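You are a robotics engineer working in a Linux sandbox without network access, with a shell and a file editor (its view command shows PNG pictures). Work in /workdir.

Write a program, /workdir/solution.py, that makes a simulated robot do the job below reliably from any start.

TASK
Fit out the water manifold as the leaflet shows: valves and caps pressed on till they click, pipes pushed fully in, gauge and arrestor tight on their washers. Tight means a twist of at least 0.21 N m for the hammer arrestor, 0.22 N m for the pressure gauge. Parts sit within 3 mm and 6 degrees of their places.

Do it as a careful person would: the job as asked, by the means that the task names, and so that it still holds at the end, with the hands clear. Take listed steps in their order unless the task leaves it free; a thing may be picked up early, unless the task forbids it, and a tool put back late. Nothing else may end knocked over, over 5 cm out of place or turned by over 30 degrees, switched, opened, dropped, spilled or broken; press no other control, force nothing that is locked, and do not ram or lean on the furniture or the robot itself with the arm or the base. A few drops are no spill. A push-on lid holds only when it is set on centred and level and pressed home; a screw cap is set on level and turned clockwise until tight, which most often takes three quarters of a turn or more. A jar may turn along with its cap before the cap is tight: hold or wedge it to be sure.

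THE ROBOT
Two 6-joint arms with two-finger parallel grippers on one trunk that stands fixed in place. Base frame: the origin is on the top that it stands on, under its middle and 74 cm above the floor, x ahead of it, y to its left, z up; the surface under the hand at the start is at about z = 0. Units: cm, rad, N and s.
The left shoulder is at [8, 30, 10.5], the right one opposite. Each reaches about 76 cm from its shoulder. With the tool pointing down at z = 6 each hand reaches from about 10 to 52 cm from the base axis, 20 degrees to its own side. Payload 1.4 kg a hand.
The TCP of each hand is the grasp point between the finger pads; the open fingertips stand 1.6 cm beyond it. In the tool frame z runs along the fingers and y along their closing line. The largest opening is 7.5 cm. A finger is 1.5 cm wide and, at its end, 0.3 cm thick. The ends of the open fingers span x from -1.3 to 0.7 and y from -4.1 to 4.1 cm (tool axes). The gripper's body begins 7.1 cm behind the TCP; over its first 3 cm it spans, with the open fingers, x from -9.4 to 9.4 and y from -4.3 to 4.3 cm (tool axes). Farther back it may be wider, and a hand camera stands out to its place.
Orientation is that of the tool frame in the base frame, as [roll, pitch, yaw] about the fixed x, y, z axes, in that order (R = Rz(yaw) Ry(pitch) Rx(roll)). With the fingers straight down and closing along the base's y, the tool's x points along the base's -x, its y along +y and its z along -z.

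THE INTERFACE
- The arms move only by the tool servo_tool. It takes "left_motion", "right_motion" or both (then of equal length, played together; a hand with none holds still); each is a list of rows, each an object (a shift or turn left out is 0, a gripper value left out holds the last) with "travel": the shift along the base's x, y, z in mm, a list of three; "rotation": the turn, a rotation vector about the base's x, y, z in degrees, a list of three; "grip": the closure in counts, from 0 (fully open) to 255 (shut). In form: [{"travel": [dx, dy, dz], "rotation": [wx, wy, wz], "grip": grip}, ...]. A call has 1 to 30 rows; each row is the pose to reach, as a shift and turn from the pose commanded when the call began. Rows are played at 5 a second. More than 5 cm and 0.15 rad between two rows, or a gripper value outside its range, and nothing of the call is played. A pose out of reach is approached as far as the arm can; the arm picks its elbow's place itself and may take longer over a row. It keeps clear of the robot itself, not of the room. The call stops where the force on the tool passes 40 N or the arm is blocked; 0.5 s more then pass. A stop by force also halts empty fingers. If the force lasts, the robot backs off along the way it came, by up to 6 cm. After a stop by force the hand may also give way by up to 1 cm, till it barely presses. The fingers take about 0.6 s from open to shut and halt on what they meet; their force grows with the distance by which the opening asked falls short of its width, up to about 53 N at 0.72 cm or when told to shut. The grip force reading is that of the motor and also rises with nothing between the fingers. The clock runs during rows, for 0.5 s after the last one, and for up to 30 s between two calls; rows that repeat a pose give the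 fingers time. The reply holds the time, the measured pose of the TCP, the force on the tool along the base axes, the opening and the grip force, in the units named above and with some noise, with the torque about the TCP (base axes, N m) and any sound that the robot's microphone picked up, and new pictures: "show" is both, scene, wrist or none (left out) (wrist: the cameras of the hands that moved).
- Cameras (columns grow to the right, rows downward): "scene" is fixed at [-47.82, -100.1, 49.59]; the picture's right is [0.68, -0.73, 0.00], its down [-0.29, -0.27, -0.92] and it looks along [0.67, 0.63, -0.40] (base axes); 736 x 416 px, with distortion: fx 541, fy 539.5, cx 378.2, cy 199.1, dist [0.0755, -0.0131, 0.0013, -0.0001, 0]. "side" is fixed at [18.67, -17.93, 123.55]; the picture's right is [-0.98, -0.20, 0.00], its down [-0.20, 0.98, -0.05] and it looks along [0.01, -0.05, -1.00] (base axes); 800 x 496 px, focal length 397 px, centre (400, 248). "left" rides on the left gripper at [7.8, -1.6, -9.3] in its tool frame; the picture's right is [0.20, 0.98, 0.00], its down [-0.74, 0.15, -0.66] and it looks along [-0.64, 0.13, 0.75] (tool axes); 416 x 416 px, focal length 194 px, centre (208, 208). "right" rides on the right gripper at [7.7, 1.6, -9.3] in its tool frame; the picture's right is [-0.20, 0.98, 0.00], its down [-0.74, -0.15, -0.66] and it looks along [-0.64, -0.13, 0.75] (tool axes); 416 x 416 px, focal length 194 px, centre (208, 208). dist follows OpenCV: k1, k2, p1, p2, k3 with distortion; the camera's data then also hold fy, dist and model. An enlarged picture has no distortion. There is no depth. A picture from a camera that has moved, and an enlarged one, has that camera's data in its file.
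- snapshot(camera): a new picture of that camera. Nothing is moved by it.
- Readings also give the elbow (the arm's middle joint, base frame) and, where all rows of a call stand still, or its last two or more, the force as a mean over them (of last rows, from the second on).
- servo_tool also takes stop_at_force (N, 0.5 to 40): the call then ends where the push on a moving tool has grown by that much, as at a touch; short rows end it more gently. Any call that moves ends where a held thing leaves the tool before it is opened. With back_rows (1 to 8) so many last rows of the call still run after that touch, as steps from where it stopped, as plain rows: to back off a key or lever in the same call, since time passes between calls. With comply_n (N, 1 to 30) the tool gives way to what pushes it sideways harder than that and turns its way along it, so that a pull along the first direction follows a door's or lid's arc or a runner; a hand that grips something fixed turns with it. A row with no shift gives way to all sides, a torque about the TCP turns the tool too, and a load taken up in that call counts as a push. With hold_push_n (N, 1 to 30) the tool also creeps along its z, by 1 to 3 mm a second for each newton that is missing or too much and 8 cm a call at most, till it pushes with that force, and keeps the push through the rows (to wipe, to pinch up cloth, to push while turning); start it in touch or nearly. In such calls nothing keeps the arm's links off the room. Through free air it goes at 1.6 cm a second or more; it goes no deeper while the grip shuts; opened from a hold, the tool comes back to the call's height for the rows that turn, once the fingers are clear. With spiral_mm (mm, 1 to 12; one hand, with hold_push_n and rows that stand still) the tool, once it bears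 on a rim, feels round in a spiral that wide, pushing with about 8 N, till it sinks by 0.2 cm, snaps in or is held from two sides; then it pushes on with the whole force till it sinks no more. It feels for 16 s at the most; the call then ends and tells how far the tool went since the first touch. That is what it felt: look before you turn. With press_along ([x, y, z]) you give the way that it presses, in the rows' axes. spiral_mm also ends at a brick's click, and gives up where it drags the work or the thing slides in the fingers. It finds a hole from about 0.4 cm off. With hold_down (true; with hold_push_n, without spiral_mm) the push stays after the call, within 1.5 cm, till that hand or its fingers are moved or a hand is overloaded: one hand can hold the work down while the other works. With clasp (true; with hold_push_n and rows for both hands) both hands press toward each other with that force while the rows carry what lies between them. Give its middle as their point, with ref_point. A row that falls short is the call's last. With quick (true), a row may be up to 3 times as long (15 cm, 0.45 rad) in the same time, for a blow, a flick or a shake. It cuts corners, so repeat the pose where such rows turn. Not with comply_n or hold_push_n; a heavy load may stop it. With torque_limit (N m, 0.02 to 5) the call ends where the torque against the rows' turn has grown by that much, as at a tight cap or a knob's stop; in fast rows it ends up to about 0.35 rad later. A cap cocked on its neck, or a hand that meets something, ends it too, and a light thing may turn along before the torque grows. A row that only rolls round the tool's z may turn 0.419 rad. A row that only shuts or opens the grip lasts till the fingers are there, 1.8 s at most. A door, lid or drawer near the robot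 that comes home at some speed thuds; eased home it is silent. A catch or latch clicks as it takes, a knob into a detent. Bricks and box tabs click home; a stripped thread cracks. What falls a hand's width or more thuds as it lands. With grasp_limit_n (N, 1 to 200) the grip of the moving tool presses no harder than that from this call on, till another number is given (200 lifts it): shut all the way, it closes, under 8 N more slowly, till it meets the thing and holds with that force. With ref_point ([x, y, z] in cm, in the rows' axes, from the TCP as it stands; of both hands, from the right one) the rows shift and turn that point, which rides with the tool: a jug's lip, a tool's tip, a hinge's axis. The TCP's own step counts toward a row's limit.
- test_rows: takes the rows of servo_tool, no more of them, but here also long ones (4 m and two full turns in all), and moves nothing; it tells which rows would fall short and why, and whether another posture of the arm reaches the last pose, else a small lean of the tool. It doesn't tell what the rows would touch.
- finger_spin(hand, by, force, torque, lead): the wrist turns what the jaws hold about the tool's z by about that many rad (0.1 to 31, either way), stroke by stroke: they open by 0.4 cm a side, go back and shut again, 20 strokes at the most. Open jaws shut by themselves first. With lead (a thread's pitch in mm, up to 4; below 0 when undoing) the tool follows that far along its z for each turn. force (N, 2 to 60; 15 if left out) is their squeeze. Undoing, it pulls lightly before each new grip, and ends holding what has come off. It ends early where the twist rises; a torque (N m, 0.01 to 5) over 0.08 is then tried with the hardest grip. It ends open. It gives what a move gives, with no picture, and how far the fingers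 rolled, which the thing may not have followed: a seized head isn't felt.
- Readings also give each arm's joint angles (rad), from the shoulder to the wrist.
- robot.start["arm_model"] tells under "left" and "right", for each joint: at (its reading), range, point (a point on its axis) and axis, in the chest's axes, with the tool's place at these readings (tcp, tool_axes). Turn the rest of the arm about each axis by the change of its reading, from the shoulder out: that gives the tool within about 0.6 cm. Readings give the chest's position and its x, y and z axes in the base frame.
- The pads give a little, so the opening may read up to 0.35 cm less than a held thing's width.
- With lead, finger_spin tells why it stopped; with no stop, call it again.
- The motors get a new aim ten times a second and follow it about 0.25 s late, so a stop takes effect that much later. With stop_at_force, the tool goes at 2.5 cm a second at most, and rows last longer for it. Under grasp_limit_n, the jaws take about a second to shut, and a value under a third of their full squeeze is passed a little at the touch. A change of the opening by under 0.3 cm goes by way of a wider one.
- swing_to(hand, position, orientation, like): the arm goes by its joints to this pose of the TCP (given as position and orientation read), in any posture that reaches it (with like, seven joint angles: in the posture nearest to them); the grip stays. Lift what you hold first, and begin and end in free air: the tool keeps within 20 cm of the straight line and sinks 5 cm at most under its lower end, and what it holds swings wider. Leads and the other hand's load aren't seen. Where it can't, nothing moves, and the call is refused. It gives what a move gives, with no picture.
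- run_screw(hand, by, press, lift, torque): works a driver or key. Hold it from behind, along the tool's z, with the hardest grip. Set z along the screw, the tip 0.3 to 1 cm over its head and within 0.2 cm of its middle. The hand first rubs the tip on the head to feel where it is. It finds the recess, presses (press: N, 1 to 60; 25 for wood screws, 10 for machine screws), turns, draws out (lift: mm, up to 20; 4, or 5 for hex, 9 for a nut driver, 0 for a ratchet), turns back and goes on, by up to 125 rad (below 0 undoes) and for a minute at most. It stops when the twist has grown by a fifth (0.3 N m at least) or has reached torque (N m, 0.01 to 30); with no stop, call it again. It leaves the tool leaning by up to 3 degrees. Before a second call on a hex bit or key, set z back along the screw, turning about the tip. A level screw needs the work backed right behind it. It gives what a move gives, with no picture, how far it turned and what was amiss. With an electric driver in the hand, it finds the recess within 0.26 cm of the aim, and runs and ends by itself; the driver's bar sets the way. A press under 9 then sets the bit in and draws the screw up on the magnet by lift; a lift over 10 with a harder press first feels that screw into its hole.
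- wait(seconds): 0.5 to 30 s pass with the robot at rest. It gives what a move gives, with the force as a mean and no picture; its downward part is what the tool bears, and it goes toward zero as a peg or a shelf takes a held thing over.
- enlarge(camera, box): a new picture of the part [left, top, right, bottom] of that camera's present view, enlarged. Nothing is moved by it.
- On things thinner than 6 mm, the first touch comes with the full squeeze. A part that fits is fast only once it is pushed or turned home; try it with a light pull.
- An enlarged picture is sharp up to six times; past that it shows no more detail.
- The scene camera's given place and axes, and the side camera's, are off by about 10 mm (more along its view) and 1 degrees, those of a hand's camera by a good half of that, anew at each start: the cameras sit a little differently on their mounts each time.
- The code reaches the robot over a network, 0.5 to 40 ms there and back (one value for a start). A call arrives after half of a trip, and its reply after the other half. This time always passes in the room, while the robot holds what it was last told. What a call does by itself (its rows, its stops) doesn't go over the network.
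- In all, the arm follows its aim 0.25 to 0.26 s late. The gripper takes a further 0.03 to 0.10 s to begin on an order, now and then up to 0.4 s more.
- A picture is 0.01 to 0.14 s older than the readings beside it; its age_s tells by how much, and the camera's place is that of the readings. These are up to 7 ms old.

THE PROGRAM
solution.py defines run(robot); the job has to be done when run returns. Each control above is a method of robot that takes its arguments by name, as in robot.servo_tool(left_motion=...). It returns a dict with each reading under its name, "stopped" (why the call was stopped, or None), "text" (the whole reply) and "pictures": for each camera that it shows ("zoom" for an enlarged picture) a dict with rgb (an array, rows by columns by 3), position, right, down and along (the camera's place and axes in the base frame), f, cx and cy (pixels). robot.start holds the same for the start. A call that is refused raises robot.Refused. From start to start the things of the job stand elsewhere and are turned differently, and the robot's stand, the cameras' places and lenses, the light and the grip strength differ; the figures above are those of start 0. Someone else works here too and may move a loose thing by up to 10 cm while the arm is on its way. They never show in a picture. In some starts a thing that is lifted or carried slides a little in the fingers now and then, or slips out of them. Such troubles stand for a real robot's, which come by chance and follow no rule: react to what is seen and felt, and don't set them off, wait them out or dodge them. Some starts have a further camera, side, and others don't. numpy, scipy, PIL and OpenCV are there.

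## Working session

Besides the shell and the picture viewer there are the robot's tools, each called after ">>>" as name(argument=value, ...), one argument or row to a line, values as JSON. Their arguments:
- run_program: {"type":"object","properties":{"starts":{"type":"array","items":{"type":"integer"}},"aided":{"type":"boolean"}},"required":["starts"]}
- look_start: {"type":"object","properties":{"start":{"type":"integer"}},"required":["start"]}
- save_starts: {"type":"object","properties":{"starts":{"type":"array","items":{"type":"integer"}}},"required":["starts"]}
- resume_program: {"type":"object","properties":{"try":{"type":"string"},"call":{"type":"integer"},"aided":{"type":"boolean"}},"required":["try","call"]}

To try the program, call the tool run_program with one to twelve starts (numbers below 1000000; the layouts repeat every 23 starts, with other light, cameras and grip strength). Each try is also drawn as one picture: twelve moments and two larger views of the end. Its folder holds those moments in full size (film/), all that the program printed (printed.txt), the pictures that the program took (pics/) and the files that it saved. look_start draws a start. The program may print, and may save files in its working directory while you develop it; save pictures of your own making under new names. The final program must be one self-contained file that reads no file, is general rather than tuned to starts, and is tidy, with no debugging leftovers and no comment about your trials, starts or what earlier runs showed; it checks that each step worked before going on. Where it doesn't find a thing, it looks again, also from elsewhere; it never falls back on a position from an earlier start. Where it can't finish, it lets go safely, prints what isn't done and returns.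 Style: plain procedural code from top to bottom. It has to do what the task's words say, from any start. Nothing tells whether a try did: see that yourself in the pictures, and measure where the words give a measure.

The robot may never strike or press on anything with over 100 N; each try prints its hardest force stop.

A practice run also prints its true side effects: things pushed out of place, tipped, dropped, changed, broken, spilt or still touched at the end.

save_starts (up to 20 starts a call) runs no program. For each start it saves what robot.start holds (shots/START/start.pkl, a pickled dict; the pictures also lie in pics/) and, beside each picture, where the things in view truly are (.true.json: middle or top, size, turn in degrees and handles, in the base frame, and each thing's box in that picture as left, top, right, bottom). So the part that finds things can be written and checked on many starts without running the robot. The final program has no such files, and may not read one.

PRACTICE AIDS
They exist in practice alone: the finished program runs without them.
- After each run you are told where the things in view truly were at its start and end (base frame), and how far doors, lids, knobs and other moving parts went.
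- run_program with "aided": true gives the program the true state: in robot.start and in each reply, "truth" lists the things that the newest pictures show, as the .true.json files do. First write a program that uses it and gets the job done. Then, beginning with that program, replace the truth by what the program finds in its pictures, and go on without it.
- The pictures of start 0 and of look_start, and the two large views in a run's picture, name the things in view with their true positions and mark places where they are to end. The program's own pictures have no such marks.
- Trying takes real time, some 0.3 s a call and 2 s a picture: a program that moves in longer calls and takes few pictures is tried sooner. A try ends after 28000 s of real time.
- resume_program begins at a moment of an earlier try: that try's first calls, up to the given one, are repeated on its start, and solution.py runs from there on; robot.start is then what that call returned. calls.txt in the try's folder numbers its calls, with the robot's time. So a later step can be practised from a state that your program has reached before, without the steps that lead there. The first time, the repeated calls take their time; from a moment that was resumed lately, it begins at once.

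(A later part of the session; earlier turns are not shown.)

View /workdir/v/a.png

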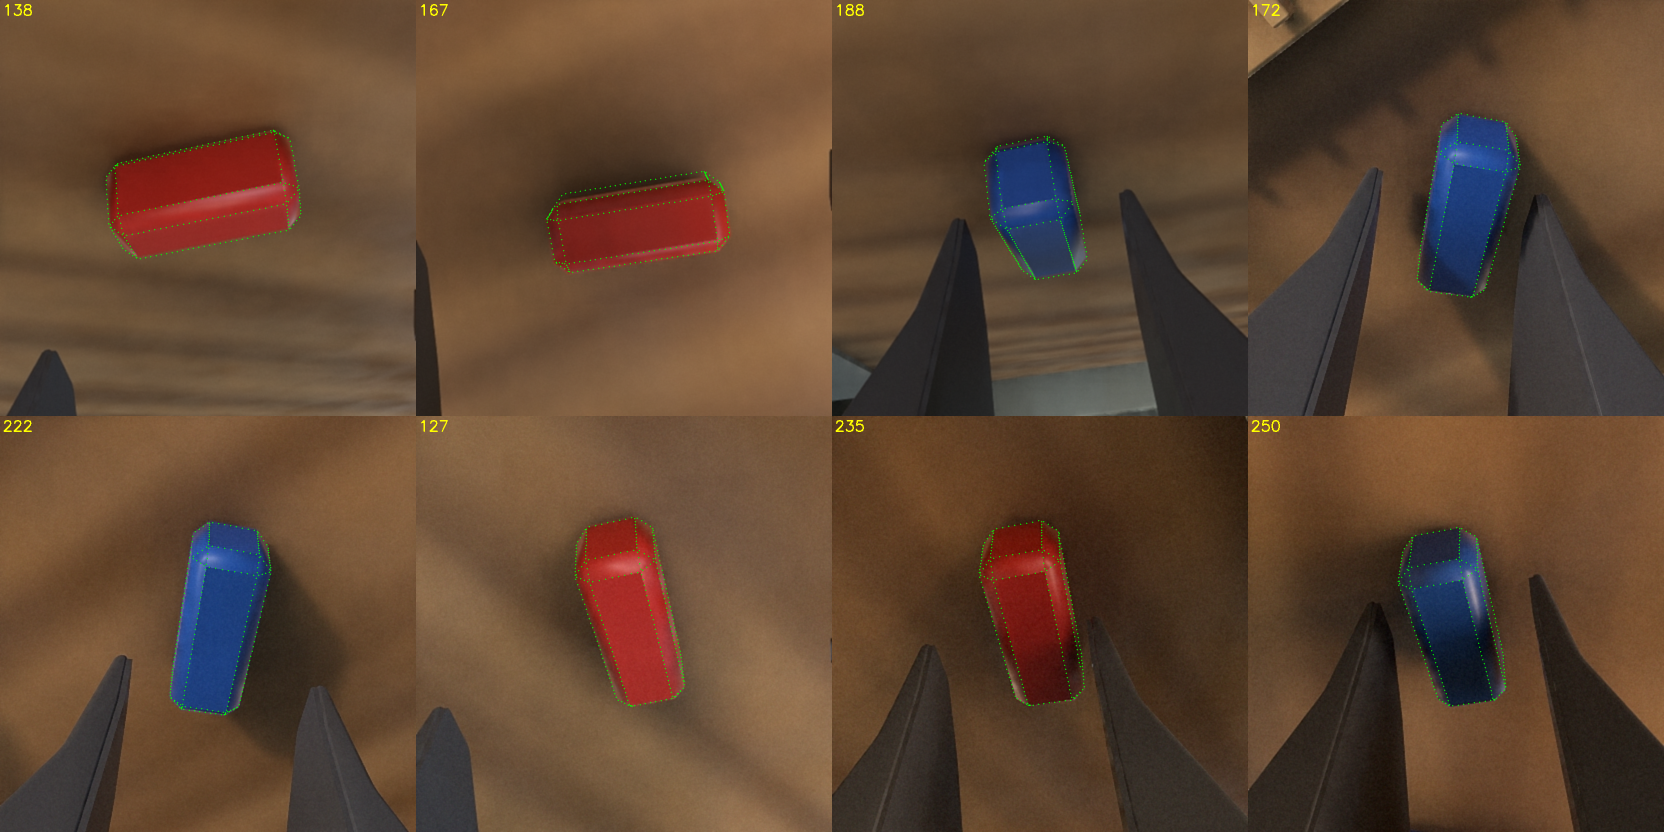

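```bash
cd /workdir && ls && wc -l src/*.py && cat src/10_base.py src/20_models.py src/30_vision.py
```

```text
dev
pics
runs
shots
solution.py
src
start0
v
   70 src/10_base.py
  107 src/20_models.py
  112 src/30_vision.py
   77 src/35_colour.py
  260 src/40_arm.py
   73 src/50_look.py
  157 src/60_plan.py
  150 src/65_grasp.py
  127 src/68_recognise.py
  100 src/75_survey.py
  161 src/78_handle.py
  156 src/80_mount.py
   66 src/90_job.py
 1616 total
"""Fit out the water manifold as its leaflet shows.

Lengths are in cm and poses are 4 x 4 matrices. The world frame is the manifold's own: its origin
lies on the table under the middle of the plate, y points to the HOT end and the labels face -x.
"""
import itertools

import cv2
import numpy as np
from numpy.linalg import inv, norm
from scipy.spatial import ConvexHull
from scipy.spatial.transform import Rotation
from devlog import log, keep, mark  #D

X, Y, Z = range(3)
SAME = np.eye(4)
UP = np.array([0.0, 0.0, 1.0])
QUARTER = np.pi / 2


# ---------------------------------------------------------------- poses

def at(x=0.0, y=0.0, z=0.0):
    pose = np.eye(4)
    pose[:3, 3] = x, y, z
    return pose


def turn(axis, angle):
    """The turn about one of the axes; an array of angles gives an array of poses."""
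    pose = np.zeros(np.shape(angle) + (4, 4)) + SAME
    i, j = (axis + 1) % 3, (axis + 2) % 3
    pose[..., i, i] = pose[..., j, j] = np.cos(angle)
    pose[..., j, i] = np.sin(angle)
    pose[..., i, j] = -np.sin(angle)
    return pose


def all_round(axis, count):
    return turn(axis, np.arange(count) * 2 * np.pi / count)


def apply(pose, points):
    return np.asarray(points, float) @ pose[:3, :3].T + pose[:3, 3]


def unit(vectors):
    return vectors / (norm(vectors, axis=-1, keepdims=True) + 1e-12)


def nudge(pose, step, pivot=None):
    """The pose turned by the rotation vector step[:3] about the pivot, and shifted by step[3:]."""
    pivot = pose[:3, 3] if pivot is None else pivot
    change = np.eye(4)
    change[:3, :3] = Rotation.from_rotvec(step[:3]).as_matrix()
    change[:3, 3] = pivot + step[3:] - change[:3, :3] @ pivot
    return change @ pose


def gap(start, end):
    """The step that nudges one pose into another."""
    turned_by = Rotation.from_matrix(end[..., :3, :3] @ np.swapaxes(start[..., :3, :3], -1, -2))
    return np.concatenate([turned_by.as_rotvec(), end[..., :3, 3] - start[..., :3, 3]], axis=-1)


def nearest(poses, pose):
    """Of several poses, the one that is turned most like the given one."""
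    return poses[np.argmax((poses[:, :3, :3] * pose[:3, :3]).sum(axis=(1, 2)))]


# ---------------------------------------------------------------- shapes of the things

def rod(paint, radius, low, high, bevels=(0.0, 0.0), pose=SAME, sides=36):
    """A convex piece that is round about the z axis of the pose, with bevelled ends."""
    profile = {(radius - bevels[0], low), (radius, low + bevels[0]),
               (radius, high - bevels[1]), (radius - bevels[1], high)}
    points = np.vstack([(all_round(Z, sides) @ at(r, 0, z))[:, :3, 3] for r, z in sorted(profile)])
    return {"paint": paint, "points": apply(pose, points), "frame": pose @ at(z=(low + high) / 2),
            "half": np.array([radius, radius, (high - low) / 2]), "corner": radius}


def block(paint, one, other, bevel=0.0, pose=SAME):
    """A box between two corners, with bevelled edges."""
    low, high = np.minimum(one, other), np.maximum(one, other)
    points = [corner for inset in (1 - np.eye(3)) * bevel
              for corner in itertools.product(*zip(low + inset, high - inset))]
    return {"paint": paint, "points": apply(pose, points), "frame": pose @ at(*(low + high) / 2),
            "half": (high - low) / 2, "corner": 0.0}


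def shape(pieces, step=0.2):
    """Join convex pieces. An edge sample holds its place, direction, two face normals and sharpness."""
    edges = []
    for piece in pieces:
        hull, first = ConvexHull(piece["points"]), len(edges)
        normals = hull.equations[:, :3] * ([-1, -1, 1] if piece["paint"] == "air" else 1)
        for face, corner in np.argwhere(hull.neighbors > np.arange(len(normals))[:, None]):
            one, other = normals[face], normals[hull.neighbors[face, corner]]
            a, b = piece["points"][np.delete(hull.simplices[face], corner)]
            if one @ other < 0.99999 and norm(b - a) > 0.06:
                count = max(1, round(norm(b - a) / step))
                rest = [*unit(b - a), *one, *other, one @ other < 0.87]
                edges += [[*(a + (b - a) * (k + 0.5) / count), *rest] for k in range(count)]
        piece["planes"] = np.unique(hull.equations.round(6), axis=0)
        piece["middle"] = (piece["points"].min(0) + piece["points"].max(0)) / 2
        piece["size"] = norm(piece["points"] - piece["middle"], axis=1).max()
        piece["dots"] = piece["points"] if piece["size"] < 7 else np.array(edges[first:])[:, :3]
    points = np.vstack([piece["points"] for piece in pieces])
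    middle = (points.min(0) + points.max(0)) / 2
    return {"pieces": pieces, "edges": np.random.default_rng(0).permutation(edges), "points": points,
            "low": points.min(0), "high": points.max(0), "middle": middle, "size": norm(points - middle, axis=1).max()}


STUBS = (14.7, 9.3, 3.9, -3.9, -9.3, -14.7)
BOSS_Y, BOSS_TOP, BOSS_SEAT = 21.5, 7.18, 5.45
STUB_TOP, STUB_SEAT = 7.6, 5.42
OUTLET = at(z=3.68) @ turn(X, QUARTER)
LEAFLET_SLANT = turn(Y, 0.5)


def manifold_shape():
    pieces = [block("white", (-4.84, -25.55, 0), (4.84, 25.55, 1.53), 0.12)]
    for end, paint in ((1, "red"), (-1, "blue")):
        pieces += [block(paint, (-4.37, end * 8.35, 1), (-2.64, end * 17.26, 1.54)),
                   rod("copper", 1.26, 1.63, 23.96, (0.25, 0.25), at(z=3.61) @ turn(X, -end * QUARTER)),
                   rod("brass", 1.68, 4.23, BOSS_SEAT, (0, 0.16), at(y=end * BOSS_Y), sides=6),
                   rod("brass", 0.98, 5, BOSS_TOP, (0, 0.1), at(y=end * BOSS_Y))]
        for x, y in itertools.product((-1.38, 1.38), (end * 6.61, end * 18.1)):
            pieces.append(block(paint, (x - 0.46, y - 0.56, 1), (x + 0.46, y + 0.56, 4.36), 0.13))
    for y in STUBS:
        pieces += [rod("copper", 1.22, 4, STUB_SEAT, (0, 0.15), at(y=y)),
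                   rod("copper", 0.8, 5, STUB_TOP, (0, 0.14), at(y=y))]
    return shape(pieces, 0.3)


def finger_shape(side):
    """One finger, with its pad in the plane y = 0. A level is z, two bounds of x and two of y."""
    levels = [(1.42, -0.39, 0.5, 0, 0.156), (1.265, -0.64, 0.72, -0.016, 0.195), (-1.37, -2.96, 0.744, 0.078, 0.66),
              (-5.2, -5.9, 0.78, 0.205, 2.225), (-6.2, -6.8, 0.42, 0.33, 2.48)]
    rings = [[(x, side * y, z) for x in (back, front) for y in (inner, outer)]
             for z, back, front, inner, outer in levels]
    finger = shape([{"paint": "black", "points": np.vstack(part)} for part in (rings[:3], rings[2:])], 0.08)
    edges = finger["edges"]
    true_edge = (edges[:, Z] > -6.1) & (edges[:, X] > -5.3) & ((abs(edges[:, 5]) > 0.05) | (edges[:, Z] > 0))
    finger["edges"] = edges[true_edge] * ([1] * 12 + [0])
    return finger


SHAPES = {
    "manifold": manifold_shape(),
    "washer": shape([rod("green", 1.6, 0.07, 0.43, sides=60), rod("air", 1.055, 0.069, 0.431, sides=48)]),
    "arrestor": shape([rod("brass", 1.57, 0, 2.08), rod("copper", 1.385, 1, 8.8, (0, 0.5))]),
    "gauge": shape([rod("brass", 1.55, 0, 3), rod("black", 2.58, 2.15, 4.4, (0.22, 0.22), sides=60),
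                    rod("white", 2.34, 4.3, 4.401, sides=60)]),
    "cap": shape([rod("black", 1.26, 0, 2.78, (0, 0.13))]),
    "valve": shape([rod("black", 1.42, 0, 0.45, (0.08, 0)), rod("brass", 1.4, 0.45, 5.18, (0, 0.16)),
                    rod("brass", 0.9, 5, 5.63, pose=turn(Z, QUARTER), sides=6),
                    block("steel", (-0.33, -0.33, 5), (0.33, 0.33, 6.77)),
                    rod("brass", 1.2, 1.24, 3.31, pose=OUTLET), rod("black", 1.22, 3.31, 3.81, (0, 0.08), OUTLET),
                    rod("hole", 0.98, 3, 3.82, pose=OUTLET)]),
    "pipe": shape([rod("colour", 0.78, -4.53, 4.53, (0.14, 0.14)), rod("hole", 0.61, -4.531, 4.531)]),
    "handle": shape([block("colour", (-2, -0.8, 0), (2, 0.8, 1.8), 0.29)], 0.12),
    "finger+": finger_shape(1),
    "finger-": finger_shape(-1),
    "palm": shape([block("black", (-9.4, -6.3, -10.2), (1.0, 6.3, -6.4)), rod("black", 3.4, -15, -9, pose=at(-4.4))]),
    "hand": shape([block("black", (-10, -7, -27), (11, 7, -6)), block("black", (-8, -6, -7), (1, 6, 2))], 3),
    "forearm": shape([block("black", (-10, -4, -4), (4, 4, 28))], 3),
    "upper arm": shape([rod("black", 4.2, -5, 28, sides=8)], 3),
    "foot": shape([block("black", (-4, -10.4, 0), (4, 10.4, 0.8)), rod("black", 7.2, 0, 9.2, sides=12),
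                   rod("black", 6, 9, 15, sides=12)], 3),
    "mast": shape([rod("black", 5.8, 0, 5.3, sides=12), rod("black", 4.3, 5, 10, sides=12),
                   rod("black", 3, 0, 70, pose=at(1, 0, 6) @ turn(Y, -0.32), sides=8)], 3),
    "leaflet": shape([block("white", (0, -21, 0), (0.3, 21, 30), pose=LEAFLET_SLANT)], 0.5),
    "backdrop": shape([block("white", (0, -120, -5), (2, 120, 90))], 5),
}


# ---------------------------------------------------------------- fitting shapes to pictures

def pixels(view, points):
    """Where points given in the camera's frame lie in the picture."""
    return points[..., :2] / np.maximum(points[..., 2:], 0.1) * view["f"] + view["centre"]


def passage(piece, eye, rays, margin):
    """At which shares of their lengths rays from the eye enter and leave a convex piece."""
    planes = piece["planes"]
    slope = rays @ planes[:, :3].T + 1e-12
    cross = -(planes[:, :3] @ eye + planes[:, 3] - margin) / slope
    return np.where(slope < 0, cross, 0).max(1), np.where(slope > 0, cross, 1).min(1).clip(max=1)


def hidden(kind, eye, points, margin):
    """Which points a shape hides from the eye; all are given in the shape's frame."""
    found = np.zeros(len(points), bool)
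    rays = points - eye
    lengths, ways = norm(rays, axis=1), unit(rays)
    bores = [piece for piece in SHAPES[kind]["pieces"] if piece["paint"] == "air"]
    for piece in SHAPES[kind]["pieces"]:
        middle = piece["middle"] - eye
        along = np.clip(ways @ middle, 0, lengths)
        near = np.flatnonzero((norm(middle - ways * along[:, None], axis=1) < piece["size"] + 0.2) & ~found)
        if len(near) and piece["paint"] != "air":
            enters, leaves = passage(piece, eye, rays[near], margin)
            found[near] = enters < leaves
            for opens, closes in (passage(bore, eye, rays[near], abs(margin)) for bore in bores):
                found[near] &= (opens > enters) | (closes < leaves)
    return found


def outline(view, kind, pose, screens, most):
    """The visible edge samples of a thing: world places, pixels, normals in the picture and weights."""
    edges = SHAPES[kind]["edges"]
    to_camera = inv(view["eye"]) @ pose
    eye = inv(to_camera)[:3, 3]
    sight = unit(eye - edges[:, :3])
    one, other = (sight * edges[:, 6:9]).sum(1), (sight * edges[:, 9:12]).sum(1)
    weight = np.where(one * other < 0, 1.0, 0.6 * (one > 0.05) * (other > 0.05) * edges[:, 12])
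    local = apply(to_camera, edges[:, :3])
    spots = pixels(view, local)
    framed = (local[:, Z] > 2) & (spots > 3).all(1) & (spots < len(view["rgb"]) - 4).all(1)
    chosen = np.flatnonzero((weight > 0) & framed)[:2 * most]
    chosen = chosen[~hidden(kind, eye, edges[chosen, :3], -0.015)]
    for screen in screens:
        into = inv(screen["pose"]) @ pose
        chosen = chosen[~hidden(screen["kind"], apply(into, eye), apply(into, edges[chosen, :3]), 0.12)]
    chosen = chosen[:most]
    ahead = pixels(view, apply(to_camera, edges[chosen, :3] + 0.01 * edges[chosen, 3:6]))
    normals = unit(ahead - spots[chosen])[:, ::-1] * [1, -1]
    return apply(pose, edges[chosen, :3]), spots[chosen], normals, weight[chosen]


def edges_near(view, spots, normals, reach):
    """Offsets and strengths of the five best picture edges along each normal."""
    if "slopes" not in view:
        light = np.log(cv2.GaussianBlur(view["rgb"].astype(np.float32), (0, 0), 0.9) + 20)
        view["slopes"] = [cv2.Sobel(light, -1, dx, 1 - dx, scale=1 / 8) for dx in (1, 0)]
    steps = np.arange(-reach, reach + 1)
    lines = (spots[:, None] + normals[:, None] * steps[:, None]).astype(np.float32)
    gx, gy = (cv2.remap(slope, lines, None, cv2.INTER_LINEAR) for slope in view["slopes"])
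    nx, ny = normals.T.astype(np.float32)[:, :, None, None]
    across, along = norm(gx * nx + gy * ny, axis=2), norm(gx * ny - gy * nx, axis=2)
    before, here, after = across[:, :-2], across[:, 1:-1], across[:, 2:]
    peak = (here > before) & (here >= after)
    strength = peak * np.maximum(here - 1.5 * along[:, 1:-1], 0) ** 2
    strength = strength / (strength + 0.06 ** 2)
    offsets = steps[1:-1] + 0.5 * peak * (after - before) / np.maximum(2 * here - after - before, 1e-6)
    best = np.argsort(-strength, axis=1)[:, :5]
    return np.take_along_axis(offsets, best, 1), np.take_along_axis(strength, best, 1)


def edge_terms(view, kind, pose, screens, pivot, reach, most):
    """How the outline moves in the picture with a nudge of the pose, and the picture edges near it."""
    points, spots, normals, weight = outline(view, kind, pose, screens, most)
    if len(points) < 12:
        return None
    local = apply(inv(view["eye"]), points)
    rates = np.c_[normals, -(normals * local[:, :2]).sum(1) / local[:, Z]] * (view["f"] / local[:, 2:])
    rates = rates @ view["eye"][:3, :3].T
    return np.c_[np.cross(points - pivot, rates), rates], *edges_near(view, spots, normals, reach), weight


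def fit(sights, pose, spread, reaches, pivot=None, most=400):
    """Move a pose till its outlines lie on the pictures' edges.

    A sight is a view, a kind of shape, that shape's place on the pose and the things that may hide it.
    The spread tells how far the pose may be off. Gives the pose, the share of the outline that was
    matched and the information matrix of the measurement.
    """
    pivot = pose[:3, 3] if pivot is None else pivot
    prior, total = np.diag(1 / np.square(spread)), np.zeros(6)
    for reach in reaches:
        terms = [edge_terms(view, kind, pose @ place, screens, pivot + total[3:], reach, most)
                 for view, kind, place, screens in sights]
        if not any(terms):
            return pose, 0.0, np.zeros((6, 6))
        rates, offsets, strength, weight = (np.concatenate(column) for column in zip(*filter(None, terms)))
        step = np.zeros(6)
        for blur in np.geomspace(reach / 2, max(0.7, reach / 6), 6):
            match = strength * np.exp(-0.5 * ((offsets - (rates @ step)[:, None]) / blur) ** 2)
            pull = (match * offsets).sum(1) / (match.sum(1) + 1e-9)
            trust = weight * match.sum(1) / (match.sum(1) + 0.2) / (10 * blur ** 2)
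            information = rates.T @ (rates * trust[:, None])
            step = np.linalg.solve(information + prior, rates.T @ (trust * pull) - prior @ total)
        pose = nudge(pose, step, pivot + total[3:])
        total += step
    return pose, np.average(match.max(1), weights=weight), information
```

```bash
cd /workdir && cat src/35_colour.py src/40_arm.py src/50_look.py
```

```text
# ---------------------------------------------------------------- telling things by colour

# The two tones between which each paint varies with the light, reckoned from the tone of the table.
PAINTS = {"wood": ((-0.09, -0.15, -0.05), (0.03, 0.06, 0.0)), "white": ((-0.24, -0.28, 0.1), (-0.25, -0.3, -0.06)),
          "black": ((-0.2, -0.28, -0.3), (-0.24, -0.32, -0.13)), "brass": ((-0.16, 0.15, 0.03), (0.22, 1.1, -0.06)),
          "copper": ((0.06, -0.07, 0.03), (0.45, 0.48, -0.05)), "red": ((0.55, -0.25, 0.0), (1.05, -0.17, 0.0)),
          "blue": ((-0.45, -0.7, -0.06), (-0.85, -1.0, -0.09)), "green": ((-0.42, 0.08, -0.02), (-0.75, 0.1, -0.02))}
CODE = dict(zip(PAINTS, itertools.count()), air=0)
UNSEEN = len(PAINTS)


def tones(view):
    """For each pixel two measures of its hue and, with little weight, one of its brightness."""
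    red, green, blue = cv2.split(np.log(cv2.GaussianBlur(view["rgb"].astype(np.float32), (0, 0), 0.8) + 6))
    return np.dstack([red - green, green - blue, 0.15 * np.maximum(red, green)])


def silhouette(view, things, margin=0):
    """A picture of the things with the code of its paint on each piece, and UNSEEN around them."""
    drawn = np.full(view["rgb"].shape[:2], UNSEEN, np.uint8)
    for thing in things:
        to_camera = inv(view["eye"]) @ thing["pose"]
        for piece in sorted(SHAPES[thing["kind"]]["pieces"], key=lambda p: -norm(apply(to_camera, p["middle"]))):
            local = apply(to_camera, piece["dots"])
            if (local[:, Z] > 1).any():
                corners = cv2.convexHull(np.round(8 * pixels(view, local[local[:, Z] > 1])).astype(np.int32))
                code = CODE.get(piece["paint"], CODE[thing.get("colour") or "black"])
                cv2.fillConvexPoly(drawn, corners, code, shift=3)
                if margin:
                    cv2.polylines(drawn, [corners], True, code, 2 * margin, shift=3)
    return drawn


def paints(view, known):
    """The code of the paint at each pixel; UNSEEN on the hand and on the known things."""
    if "paints" not in view:
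        tone, misfits = tones(view) - view["table"], []
        for one, other in np.float32(list(PAINTS.values())):
            share = ((tone - one) @ (other - one) / np.sum((other - one) ** 2)).clip(0, 1)
            misfits.append(norm(tone - one - share[..., None] * (other - one), axis=2))
        view["paints"] = np.argmin(misfits, axis=0).astype(np.uint8)
    return np.where(silhouette(view, hand_in(view) + known, 2) == UNSEEN, view["paints"], UNSEEN)


def on_level(view, pixel, level):
    """The point at that height which a pixel shows; very far off if it looks over the horizon."""
    ray = view["eye"][:3, :3] @ np.r_[(pixel - view["centre"]) / view["f"], 1]
    return view["eye"][:3, 3] + ray * (level - view["eye"][Z, 3]) / min(ray[Z], -1e-3)


def patches(view, painted, paint):
    """The places on the table of the patches of one paint that have about a part's size, largest first."""
    mask = cv2.morphologyEx(np.uint8(painted == CODE[paint]), cv2.MORPH_OPEN, np.ones((2, 2)))
    _, _, stats, middles = cv2.connectedComponentsWithStats(cv2.morphologyEx(mask, cv2.MORPH_CLOSE, np.ones((5, 5))))
    found = []
    for k in 1 + np.argsort(-stats[1:, cv2.CC_STAT_AREA]):
        point = on_level(view, middles[k], 1.5)
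        depth = apply(inv(view["eye"]), point)[Z]
        if stats[k, cv2.CC_STAT_AREA] > 10 and 1 < stats[k, cv2.CC_STAT_AREA] * (depth / view["f"]) ** 2 < 90:
            found.append(point)
    return found


def likeness(view, poses, probes):
    """For each pose, how many more of its probes (x, y, z, paint code) match the picture than not."""
    painted = np.pad(paints(view, []), 1, constant_values=UNSEEN)
    to_camera = inv(view["eye"]) @ poses
    spots = pixels(view, probes[:, :3] @ to_camera[:, :3, :3].transpose(0, 2, 1) + to_camera[:, None, :3, 3])
    column, row = (spots + 1.5).clip(0, len(painted) - 1).astype(int).T
    seen = painted[row, column].T
    return 2 * (seen == probes[:, 3]).sum(1) - (seen != UNSEEN).sum(1)


def probe_grid(paint, xs, ys, z):
    return [(x, y, z, CODE[paint]) for x in xs for y in ys]


# ---------------------------------------------------------------- the arms' geometry

LINKS = ((at(z=10.5), Z), (at(x=2), Y), (at(z=26.4), Y), (at(x=-6, z=24.5), Y), (at(z=7.4), X), (SAME, Z))
FLANGE_TO_TOOL = at(4.4, 0, 16.63)
LOWEST = np.array([-2.58, -1.535, 0.035, -1.535, -1.535, -2.059])
HIGHEST = np.array([2.58, 2.059, 3.054, 1.535, 1.535, 2.059])
WEIGHTS = ((1, 13.7, (0, 0, 13.2)), (2, 9.8, (-3, 0, 12.25)), (3, 4.4, (5, 0, 5)), (4, 3.9, (0, 0, 0)),
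           (5, 5.9, (0.3, 0, 7)))
STIFFNESS = np.array([95, 95, 95, 10, 10, 10.0])
SAG = np.radians([0, 0.07, 0.12, 0.37, 0.6, 0])
PLAY = np.radians([0.14, 0.05, 0.02, 0.03, 0.03, 0.04])
# What an arm's calibration holds: its stand, the joints' offsets, sag and play, and the camera's seat.
TRIM_SPREAD = np.r_[0.01, 0.01, 0.1, 3, 3, 1, np.radians([0.01, 1.5, 1.5, 4, 4, 4]), SAG / 2 + 1e-6, PLAY / 2,
                    0.01, 0.01, 0.01, 0.1, 0.1, 0.1]


def chain(joints):
    """The frames of the six links and of the tool, on the arm's own foot."""
    frames = [SAME]
    for k, (link, axis) in enumerate(LINKS):
        frames.append(frames[-1] @ link @ turn(axis, joints[..., k]))
    return frames[1:] + [frames[-1] @ FLANGE_TO_TOOL]


def solve(tool):
    """The joint angles for tool poses given on the arm's own foot; NaN where out of reach."""
    wrist = (tool @ inv(FLANGE_TO_TOOL))[..., :3, 3]
    swing = np.arctan2(wrist[..., Y], wrist[..., X])
    hand = turn(Z, -swing) @ tool
    pitch = np.arctan2(hand[..., 0, 2], hand[..., 2, 2]) % (2 * np.pi)
    out = np.hypot(wrist[..., X], wrist[..., Y]) - 2 - 7.4 * np.sin(pitch)
    high = wrist[..., Z] - 10.5 - 7.4 * np.cos(pitch)
    upper, fore = 26.4, np.hypot(24.5, 6)
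    cosine = (out ** 2 + high ** 2 - upper ** 2 - fore ** 2) / (2 * upper * fore)
    bend = np.arccos(np.where(abs(cosine) < 0.995, cosine, np.nan))
    shoulder = np.arctan2(out, high) - np.arctan2(fore * np.sin(bend), upper + fore * cosine)
    elbow = bend + np.arctan2(6, 24.5)
    return np.stack([swing, shoulder, elbow, pitch - shoulder - elbow, -np.arcsin(hand[..., 1, 2].clip(-1, 1)),
                     np.arctan2(hand[..., 1, 0], hand[..., 1, 1])], axis=-1)


def leeway(joints):
    """How far the joints are from their nearest limit; negative where they cannot be taken."""
    return np.nan_to_num(np.minimum(joints - LOWEST, HIGHEST - joints).min(-1), nan=-1.0)


def torques(frames, point, force):
    """The joint torques (N m) that a force at a point on the arm amounts to."""
    return np.stack([(np.cross(point - frame[..., :3, 3], force) * frame[..., :3, axis]).sum(-1) / 100
                     for frame, (_, axis) in zip(frames, LINKS)], axis=-1)


def own_weight(joints):
    frames = chain(joints)
    return sum(torques(frames, (frames[link] @ at(*middle))[..., :3, 3], -weight * UP) * (np.arange(6) <= link)
               for link, weight, middle in WEIGHTS)


def joint_error(trim, load, way=0.0):
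    """By how much the true joint angles exceed their readings."""
    slack = np.radians(0.15) * np.tanh(load / 0.05) * (np.arange(6) == 4)
    return trim[6:12] + (SAG + trim[12:18]) * load + slack - (PLAY + trim[18:24]) * way


def true_tool(arm, trim, joints, load, way):
    tool = chain(joints + joint_error(trim, load, way))[-1]
    return nudge(arm["stand"], trim[:6]) @ tool @ nudge(SAME, trim[24:])


def tool_at(arm, joints, way=0.0):
    """The tool's true pose in the world at these joint readings."""
    return true_tool(arm, arm["trim"], joints, own_weight(joints), way)


def tool_now(arm):
    return tool_at(arm, arm["joints"], arm["way"])


def joints_for(arm, tool):
    """The joint readings at which the tool truly has this pose in the world."""
    trim = arm["trim"]
    joints = solve(inv(nudge(arm["stand"], trim[:6])) @ tool @ inv(nudge(SAME, trim[24:])))
    return joints - joint_error(trim, own_weight(joints - trim[6:12]))


def calibrate(arm):
    """Fit the arm's trim to all the places where its camera has seen the manifold."""
    joints, way, tools, pivots, roots = (np.array(column) for column in zip(*arm["fixes"]))
    load = own_weight(joints)
    spots = inv(tools) @ np.array([at(*pivot) for pivot in pivots])

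    def misfit(trim):
        return np.einsum("nij,nj->ni", roots, gap(tools @ spots, true_tool(arm, trim, joints, load, way) @ spots))

    trim = arm["trim"]
    for softness in (30, 6, 3):
        now = misfit(trim)
        weight = np.repeat(1 / (1 + (now ** 2).sum(1) / softness ** 2), 6) ** 0.5
        rates = np.array([(misfit(trim + 1e-5 * e) - now).ravel() / 1e-5 for e in np.eye(len(trim))])
        trim = trim - np.linalg.solve(rates * weight @ rates.T + np.diag(TRIM_SPREAD ** -2),
                                      rates * weight @ now.ravel() + trim / TRIM_SPREAD ** 2)
    arm["trim"] = trim
    log("calibrate", arm["name"], len(joints), np.sort(norm(misfit(trim), axis=1))[[0, len(joints) // 2, -1]])  #D


# ---------------------------------------------------------------- moving an arm

def new_arm(robot, name):
    side = 1 if name == "left" else -1
    arm = {"robot": robot, "name": name, "side": side, "foot": at(6, 30 * side), "stand": at(6, 30 * side),
           "trim": np.zeros(len(TRIM_SPREAD)), "fixes": [], "way": np.zeros(6), "load": None, "heard": "",
           "table": None, "lag": np.full(6, 0.007), "doubt": np.tile(np.diag([0.006, 0.004]) ** 2, (6, 1, 1))}
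    take_reading(arm, robot.start)
    arm["aim"] = arm["joints"]
    picture = robot.start["pictures"][name]
    camera = at(*picture["position"])
    camera[:3, :3] = Rotation.from_matrix(np.c_[picture["right"], picture["down"], picture["along"]]).as_matrix()
    arm["camera"] = inv(arm["foot"] @ chain(arm["joints"])[-1]) @ camera
    arm["lens"] = {"f": picture["f"], "centre": np.array([picture["cx"], picture["cy"]]), "size": len(picture["rgb"])}
    return arm


def take_reading(arm, reply):
    name = arm["name"]
    tool = at(*reply[name + "_position"])
    tool[:3, :3] = Rotation.from_euler("xyz", reply[name + "_orientation"]).as_matrix()
    arm["joints"] = solve(inv(arm["foot"]) @ tool)
    arm["width"] = reply[name + "_width"]
    arm["force"] = np.array(reply.get(name + "_mean force", reply[name + "_wrist_force"]))
    arm["twist"] = reply[name + "_ft_torque"][Z]
    arm["heard"] += reply.get("text", "").lower()
    arm["reply"] = reply  #D


def row_count(path):
    """How many rows each step of a joint path needs at full speed."""
    tools = chain(np.asarray(path))[-1]
    steps = gap(tools[:-1], tools[1:])
    return np.maximum.reduce([norm(steps[:, :3], axis=1) / 0.14, norm(steps[:, 3:], axis=1) / 4.6,
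                              abs(np.diff(path, axis=0)).max(1) / 0.25])


def play(arm, path, **options):
    """Command one row for each set of joint angles. Tells whether all of them were played."""
    path = np.clip([arm["aim"], *path], LOWEST - 0.02, HIGHEST + 0.02)
    path[0] = arm["aim"]
    path = [row for a, b, count in zip(path, path[1:], row_count(path))
            for row in np.linspace(a, b, int(count * 0.97) + 2)[1:]]
    for first in range(0, len(path), 30):
        part = np.array([arm["aim"], *path[first:first + 30]])
        tools = chain(part)[-1]
        rows = [{"rotation": np.degrees(step[:3]).tolist(), "travel": (10 * step[3:]).tolist()}
                for step in gap(tools[0], tools[1:])]
        reply = arm["robot"].servo_tool(**{arm["name"] + "_motion": rows}, **options)
        take_reading(arm, reply)
        if reply["stopped"] or "out of reach" in reply["text"]:
            arm["aim"] = arm["joints"]
            arm["doubt"][:, 0, 0] = 0.05 ** 2
            return False
        arm["aim"] = part[-1]
    return True


def learn_friction(arm, way):
    """Kalman step on each joint's aim and friction lag, from where it came to rest going that way."""
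    surprise = arm["aim"] - arm["joints"] - arm["lag"] * way
    rates = np.c_[np.ones(6), way]
    gain = np.einsum("nij,nj->ni", arm["doubt"], rates)
    scatter = (gain * rates).sum(1) + np.where(way == 0, 0.012, 0.003) ** 2
    scatter = np.maximum(scatter, surprise ** 2 / 9)
    arm["aim"] = arm["aim"] - gain[:, 0] / scatter * surprise
    arm["lag"] = np.clip(arm["lag"] + gain[:, 1] / scatter * surprise, 0, 0.03)
    arm["doubt"] -= gain[:, None] * gain[..., None] / scatter[:, None, None]
    arm["doubt"][:, 0, 0] += 0.0003 ** 2 + (abs(surprise) - 0.012).clip(0, 0.01) ** 2


def follow(arm, route, speed=1.0, free=True, **options):
    """Go along a joint path, easing in and out and leading the joints' friction. Tells whether it got there.

    A move that ends free of any touch also teaches how much friction there is.
    """
    route = np.array([arm["joints"], *route])
    fine = np.vstack([np.linspace(a, b, 8, endpoint=False) for a, b in zip(route, route[1:])] + [route[-1]])
    marks = np.r_[0, np.cumsum(row_count(fine) + 1e-6)]
    count = int(marks[-1] / speed) + 4
    pace = np.minimum(np.minimum(np.arange(1, count + 1) / 2, np.arange(count, 0, -1) / 3.5 - 0.15), 1)
    path = np.array([np.interp(np.cumsum(pace) / pace.sum() * marks[-1], marks, joint) for joint in fine.T]).T
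    ways = [np.clip((arm["aim"] - arm["joints"]) / (arm["lag"] + 1e-4), -1, 1)]
    for step in np.diff([route[0], *path], axis=0):
        ways.append(np.clip(ways[-1] + step / 0.002, -1, 1))
    last_stretch = path[-1] - [route[0], *path][-min(count + 1, 7)]
    path = path + arm["lag"] * ways[1:]
    if not play(arm, [*path, path[-1]], **options):
        return False
    way = np.sign(last_stretch) * (last_stretch * ways[-1] > 0.015)
    arm["way"] = np.where(way == 0, arm["way"], way)
    log("  follow", len(path), "miss", (1000 * (arm["joints"] - route[-1])).round(), "way", way, "lag", (1000 * arm["lag"]).round(), arm["force"], arm["twist"])  #D
    if free:
        learn_friction(arm, way)
    return True


def eased(arm, tool, most=0.5):
    """The joints for a pose, with the tool leant outward about its tip as far as the wrist needs."""
    outward = tool[:3, 3] - arm["stand"][:3, 3]
    hinge = at(*tool[:3, 3]) @ turn(Z, np.arctan2(outward[Y], outward[X]))
    choices = joints_for(arm, hinge @ turn(Y, -np.arange(0, most, 0.01)) @ inv(hinge) @ tool)
    return choices[np.argmax(leeway(choices).clip(max=0.02).round(2))]


def line(arm, start, end):
    """The joint path that takes the tool straight from one pose toward another, as far as it can."""
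    step = gap(start, end)
    shares = np.linspace(0, 1, int(norm(step[3:]) / 1.5 + 10 * norm(step[:3])) + 2)[1:]
    path = np.array([eased(arm, nudge(start, share * step)) for share in shares])
    return path[np.cumprod(leeway(path) > -0.05) > 0].clip(LOWEST, HIGHEST)


def slide(arm, tool, speed=0.4, free=True):
    path = line(arm, tool_now(arm), tool)
    return len(path) > 0 and follow(arm, path, speed, free)


def set_jaws(arm, width, force=200):
    """Open the jaws to a width, or shut them (width 0) with at most that force."""
    rows = [{"grip": int(np.clip(round(255 * (1 - width / 7.5)), 0, 255))}] * 3
    take_reading(arm, arm["robot"].servo_tool(**{arm["name"] + "_motion": rows}, grasp_limit_n=force))


def regain(arm):
    """Where a call was cut short, the pose that the motors aim at is unsure; a free move up shows it."""
    if arm["doubt"][:, 0, 0].max() > 0.02 ** 2:
        slide(arm, at(z=3) @ tool_now(arm))


def run_up(arm, start, end, spot):
    """A posture near the start from which every joint has to move to the end, so that none sticks."""
    goal = joints_for(arm, end)
    step = np.nan_to_num(eased(arm, start) - goal)
    choices = goal + np.where(abs(step) > 0.03, step, list(itertools.product((-0.028, 0.028), repeat=6)))
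    return choices[np.argmin(norm((tool_at(arm, choices) - start) @ np.r_[spot, 1], axis=1))]


def press(arm, tool, point, force):
    """Aim the soft joints so far beyond a near pose that the tool, held there, pushes on a point with a force."""
    joints = eased(arm, tool)
    if leeway(joints) < -0.05:
        return False
    own = inv(nudge(arm["stand"], arm["trim"][:6]))
    strain = torques(chain(joints + arm["trim"][6:12]), apply(own, point), own[:3, :3] @ force) / STIFFNESS
    onward = np.nan_to_num(joints_for(arm, at(*unit(force)) @ tool) - joints)
    aim = joints + strain + arm["lag"] * np.clip(onward / 0.01, -1, 1)
    return play(arm, [*np.linspace(arm["aim"], aim, 5)[1:], aim])


def relax(arm):
    """Take the strain off the joints."""
    play(arm, [*np.linspace(arm["aim"], arm["joints"], 4)[1:], arm["joints"]])


# ---------------------------------------------------------------- looking through a hand's camera

MANIFOLD = {"kind": "manifold", "pose": SAME}


def photograph(arm, point=None, span=0.0):
    """A view from the hand's camera; given a point, enlarged to show that span around it."""
    tool, lens = tool_now(arm), arm["lens"]
    eye = tool @ arm["camera"]
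    if point is None:
        picture = arm["robot"].snapshot(camera=arm["name"])["pictures"][arm["name"]]
    else:
        local = apply(inv(eye), point)
        half = int(np.clip(span / 2 * lens["f"] / max(local[Z], 1), 36, lens["size"] / 2))
        left, top = np.clip(pixels(lens, local) - half, 0, lens["size"] - 2 * half).astype(int).tolist()
        box = [left, top, left + 2 * half, top + 2 * half]
        picture = arm["robot"].enlarge(camera=arm["name"], box=box)["pictures"]["zoom"]
    view = {"rgb": np.asarray(picture["rgb"]), "f": picture["f"], "eye": eye, "camera": arm["camera"],
            "centre": np.array([picture["cx"], picture["cy"]]) - 0.5,
            "joints": arm["joints"], "way": arm["way"], "width": arm["width"], "table": arm["table"]}
    keep(view, arm, picture)  #D
    return view


def tool_in(view):
    return view["eye"] @ inv(view["camera"])


def hand_in(view):
    """The pieces of the hand that hide things from its own camera."""
    tool, half = tool_in(view), view["width"] / 2
    return [{"kind": "finger+", "pose": tool @ at(y=half)}, {"kind": "finger-", "pose": tool @ at(y=-half)},
            {"kind": "palm", "pose": tool}]


def find_fingers(arm):
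    """Measure where the camera sits on the hand from the outlines of the fingers."""
    sights = []
    for width in (1.5, 4.0, 7.0):
        set_jaws(arm, width)
        view = dict(photograph(arm, tool_now(arm)[:3, 3], 16), eye=arm["camera"])
        one, other, _ = hand_in(view)
        sights += [(view, one["kind"], one["pose"], [other]), (view, other["kind"], other["pose"], [one])]
    fits = [fit(sights, at(x, y), [0.015] * 3 + [0.5] * 3, (16, 10, 6, 4), most=100)
            for x, y in itertools.product((-0.6, 0, 0.6), repeat=2)]
    rough = max(fits, key=lambda found: found[1])[0]
    hand, score, _ = fit(sights, at(*rough[:3, 3]), [0.015] * 3 + [0.5] * 3, (8, 5, 3, 3))
    log("fingers", score, gap(SAME, hand))  #D
    arm["camera"] = inv(hand) @ arm["camera"]
    return score > 0.4


def take_fix(arm, view, screens, free=True):
    """Correct the view's place by the manifold that it shows and, if the arm is free, its calibration too."""
    screens = hand_in(view) + screens
    points = outline(view, "manifold", SAME, screens, 400)[0]
    if len(points) < 120:
        return False
    pivot = points.mean(0)
    pose, score, information = fit([(view, "manifold", SAME, screens)], SAME, np.repeat([0.008, 0.25], 3),
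                                   (12, 8, 5, 3, 3), pivot, 700)
    log("  fix", view["id"], len(points), round(score, 2), gap(at(*pivot), pose @ at(*pivot)) * ([57.3] * 3 + [1] * 3))  #D
    mark("fit%04dm" % view["id"], (view["eye"], "manifold", pose))  #D
    if score < 0.28:
        return False
    view["eye"] = inv(pose) @ view["eye"]
    if free:
        scatter = inv(information + 1e-3 * np.eye(6)) + np.diag(np.repeat([0.002, 0.05], 3) ** 2)
        arm["fixes"].append((view["joints"], view["way"], tool_in(view), pivot, np.linalg.cholesky(inv(scatter)).T))
        calibrate(arm)
    return True
```

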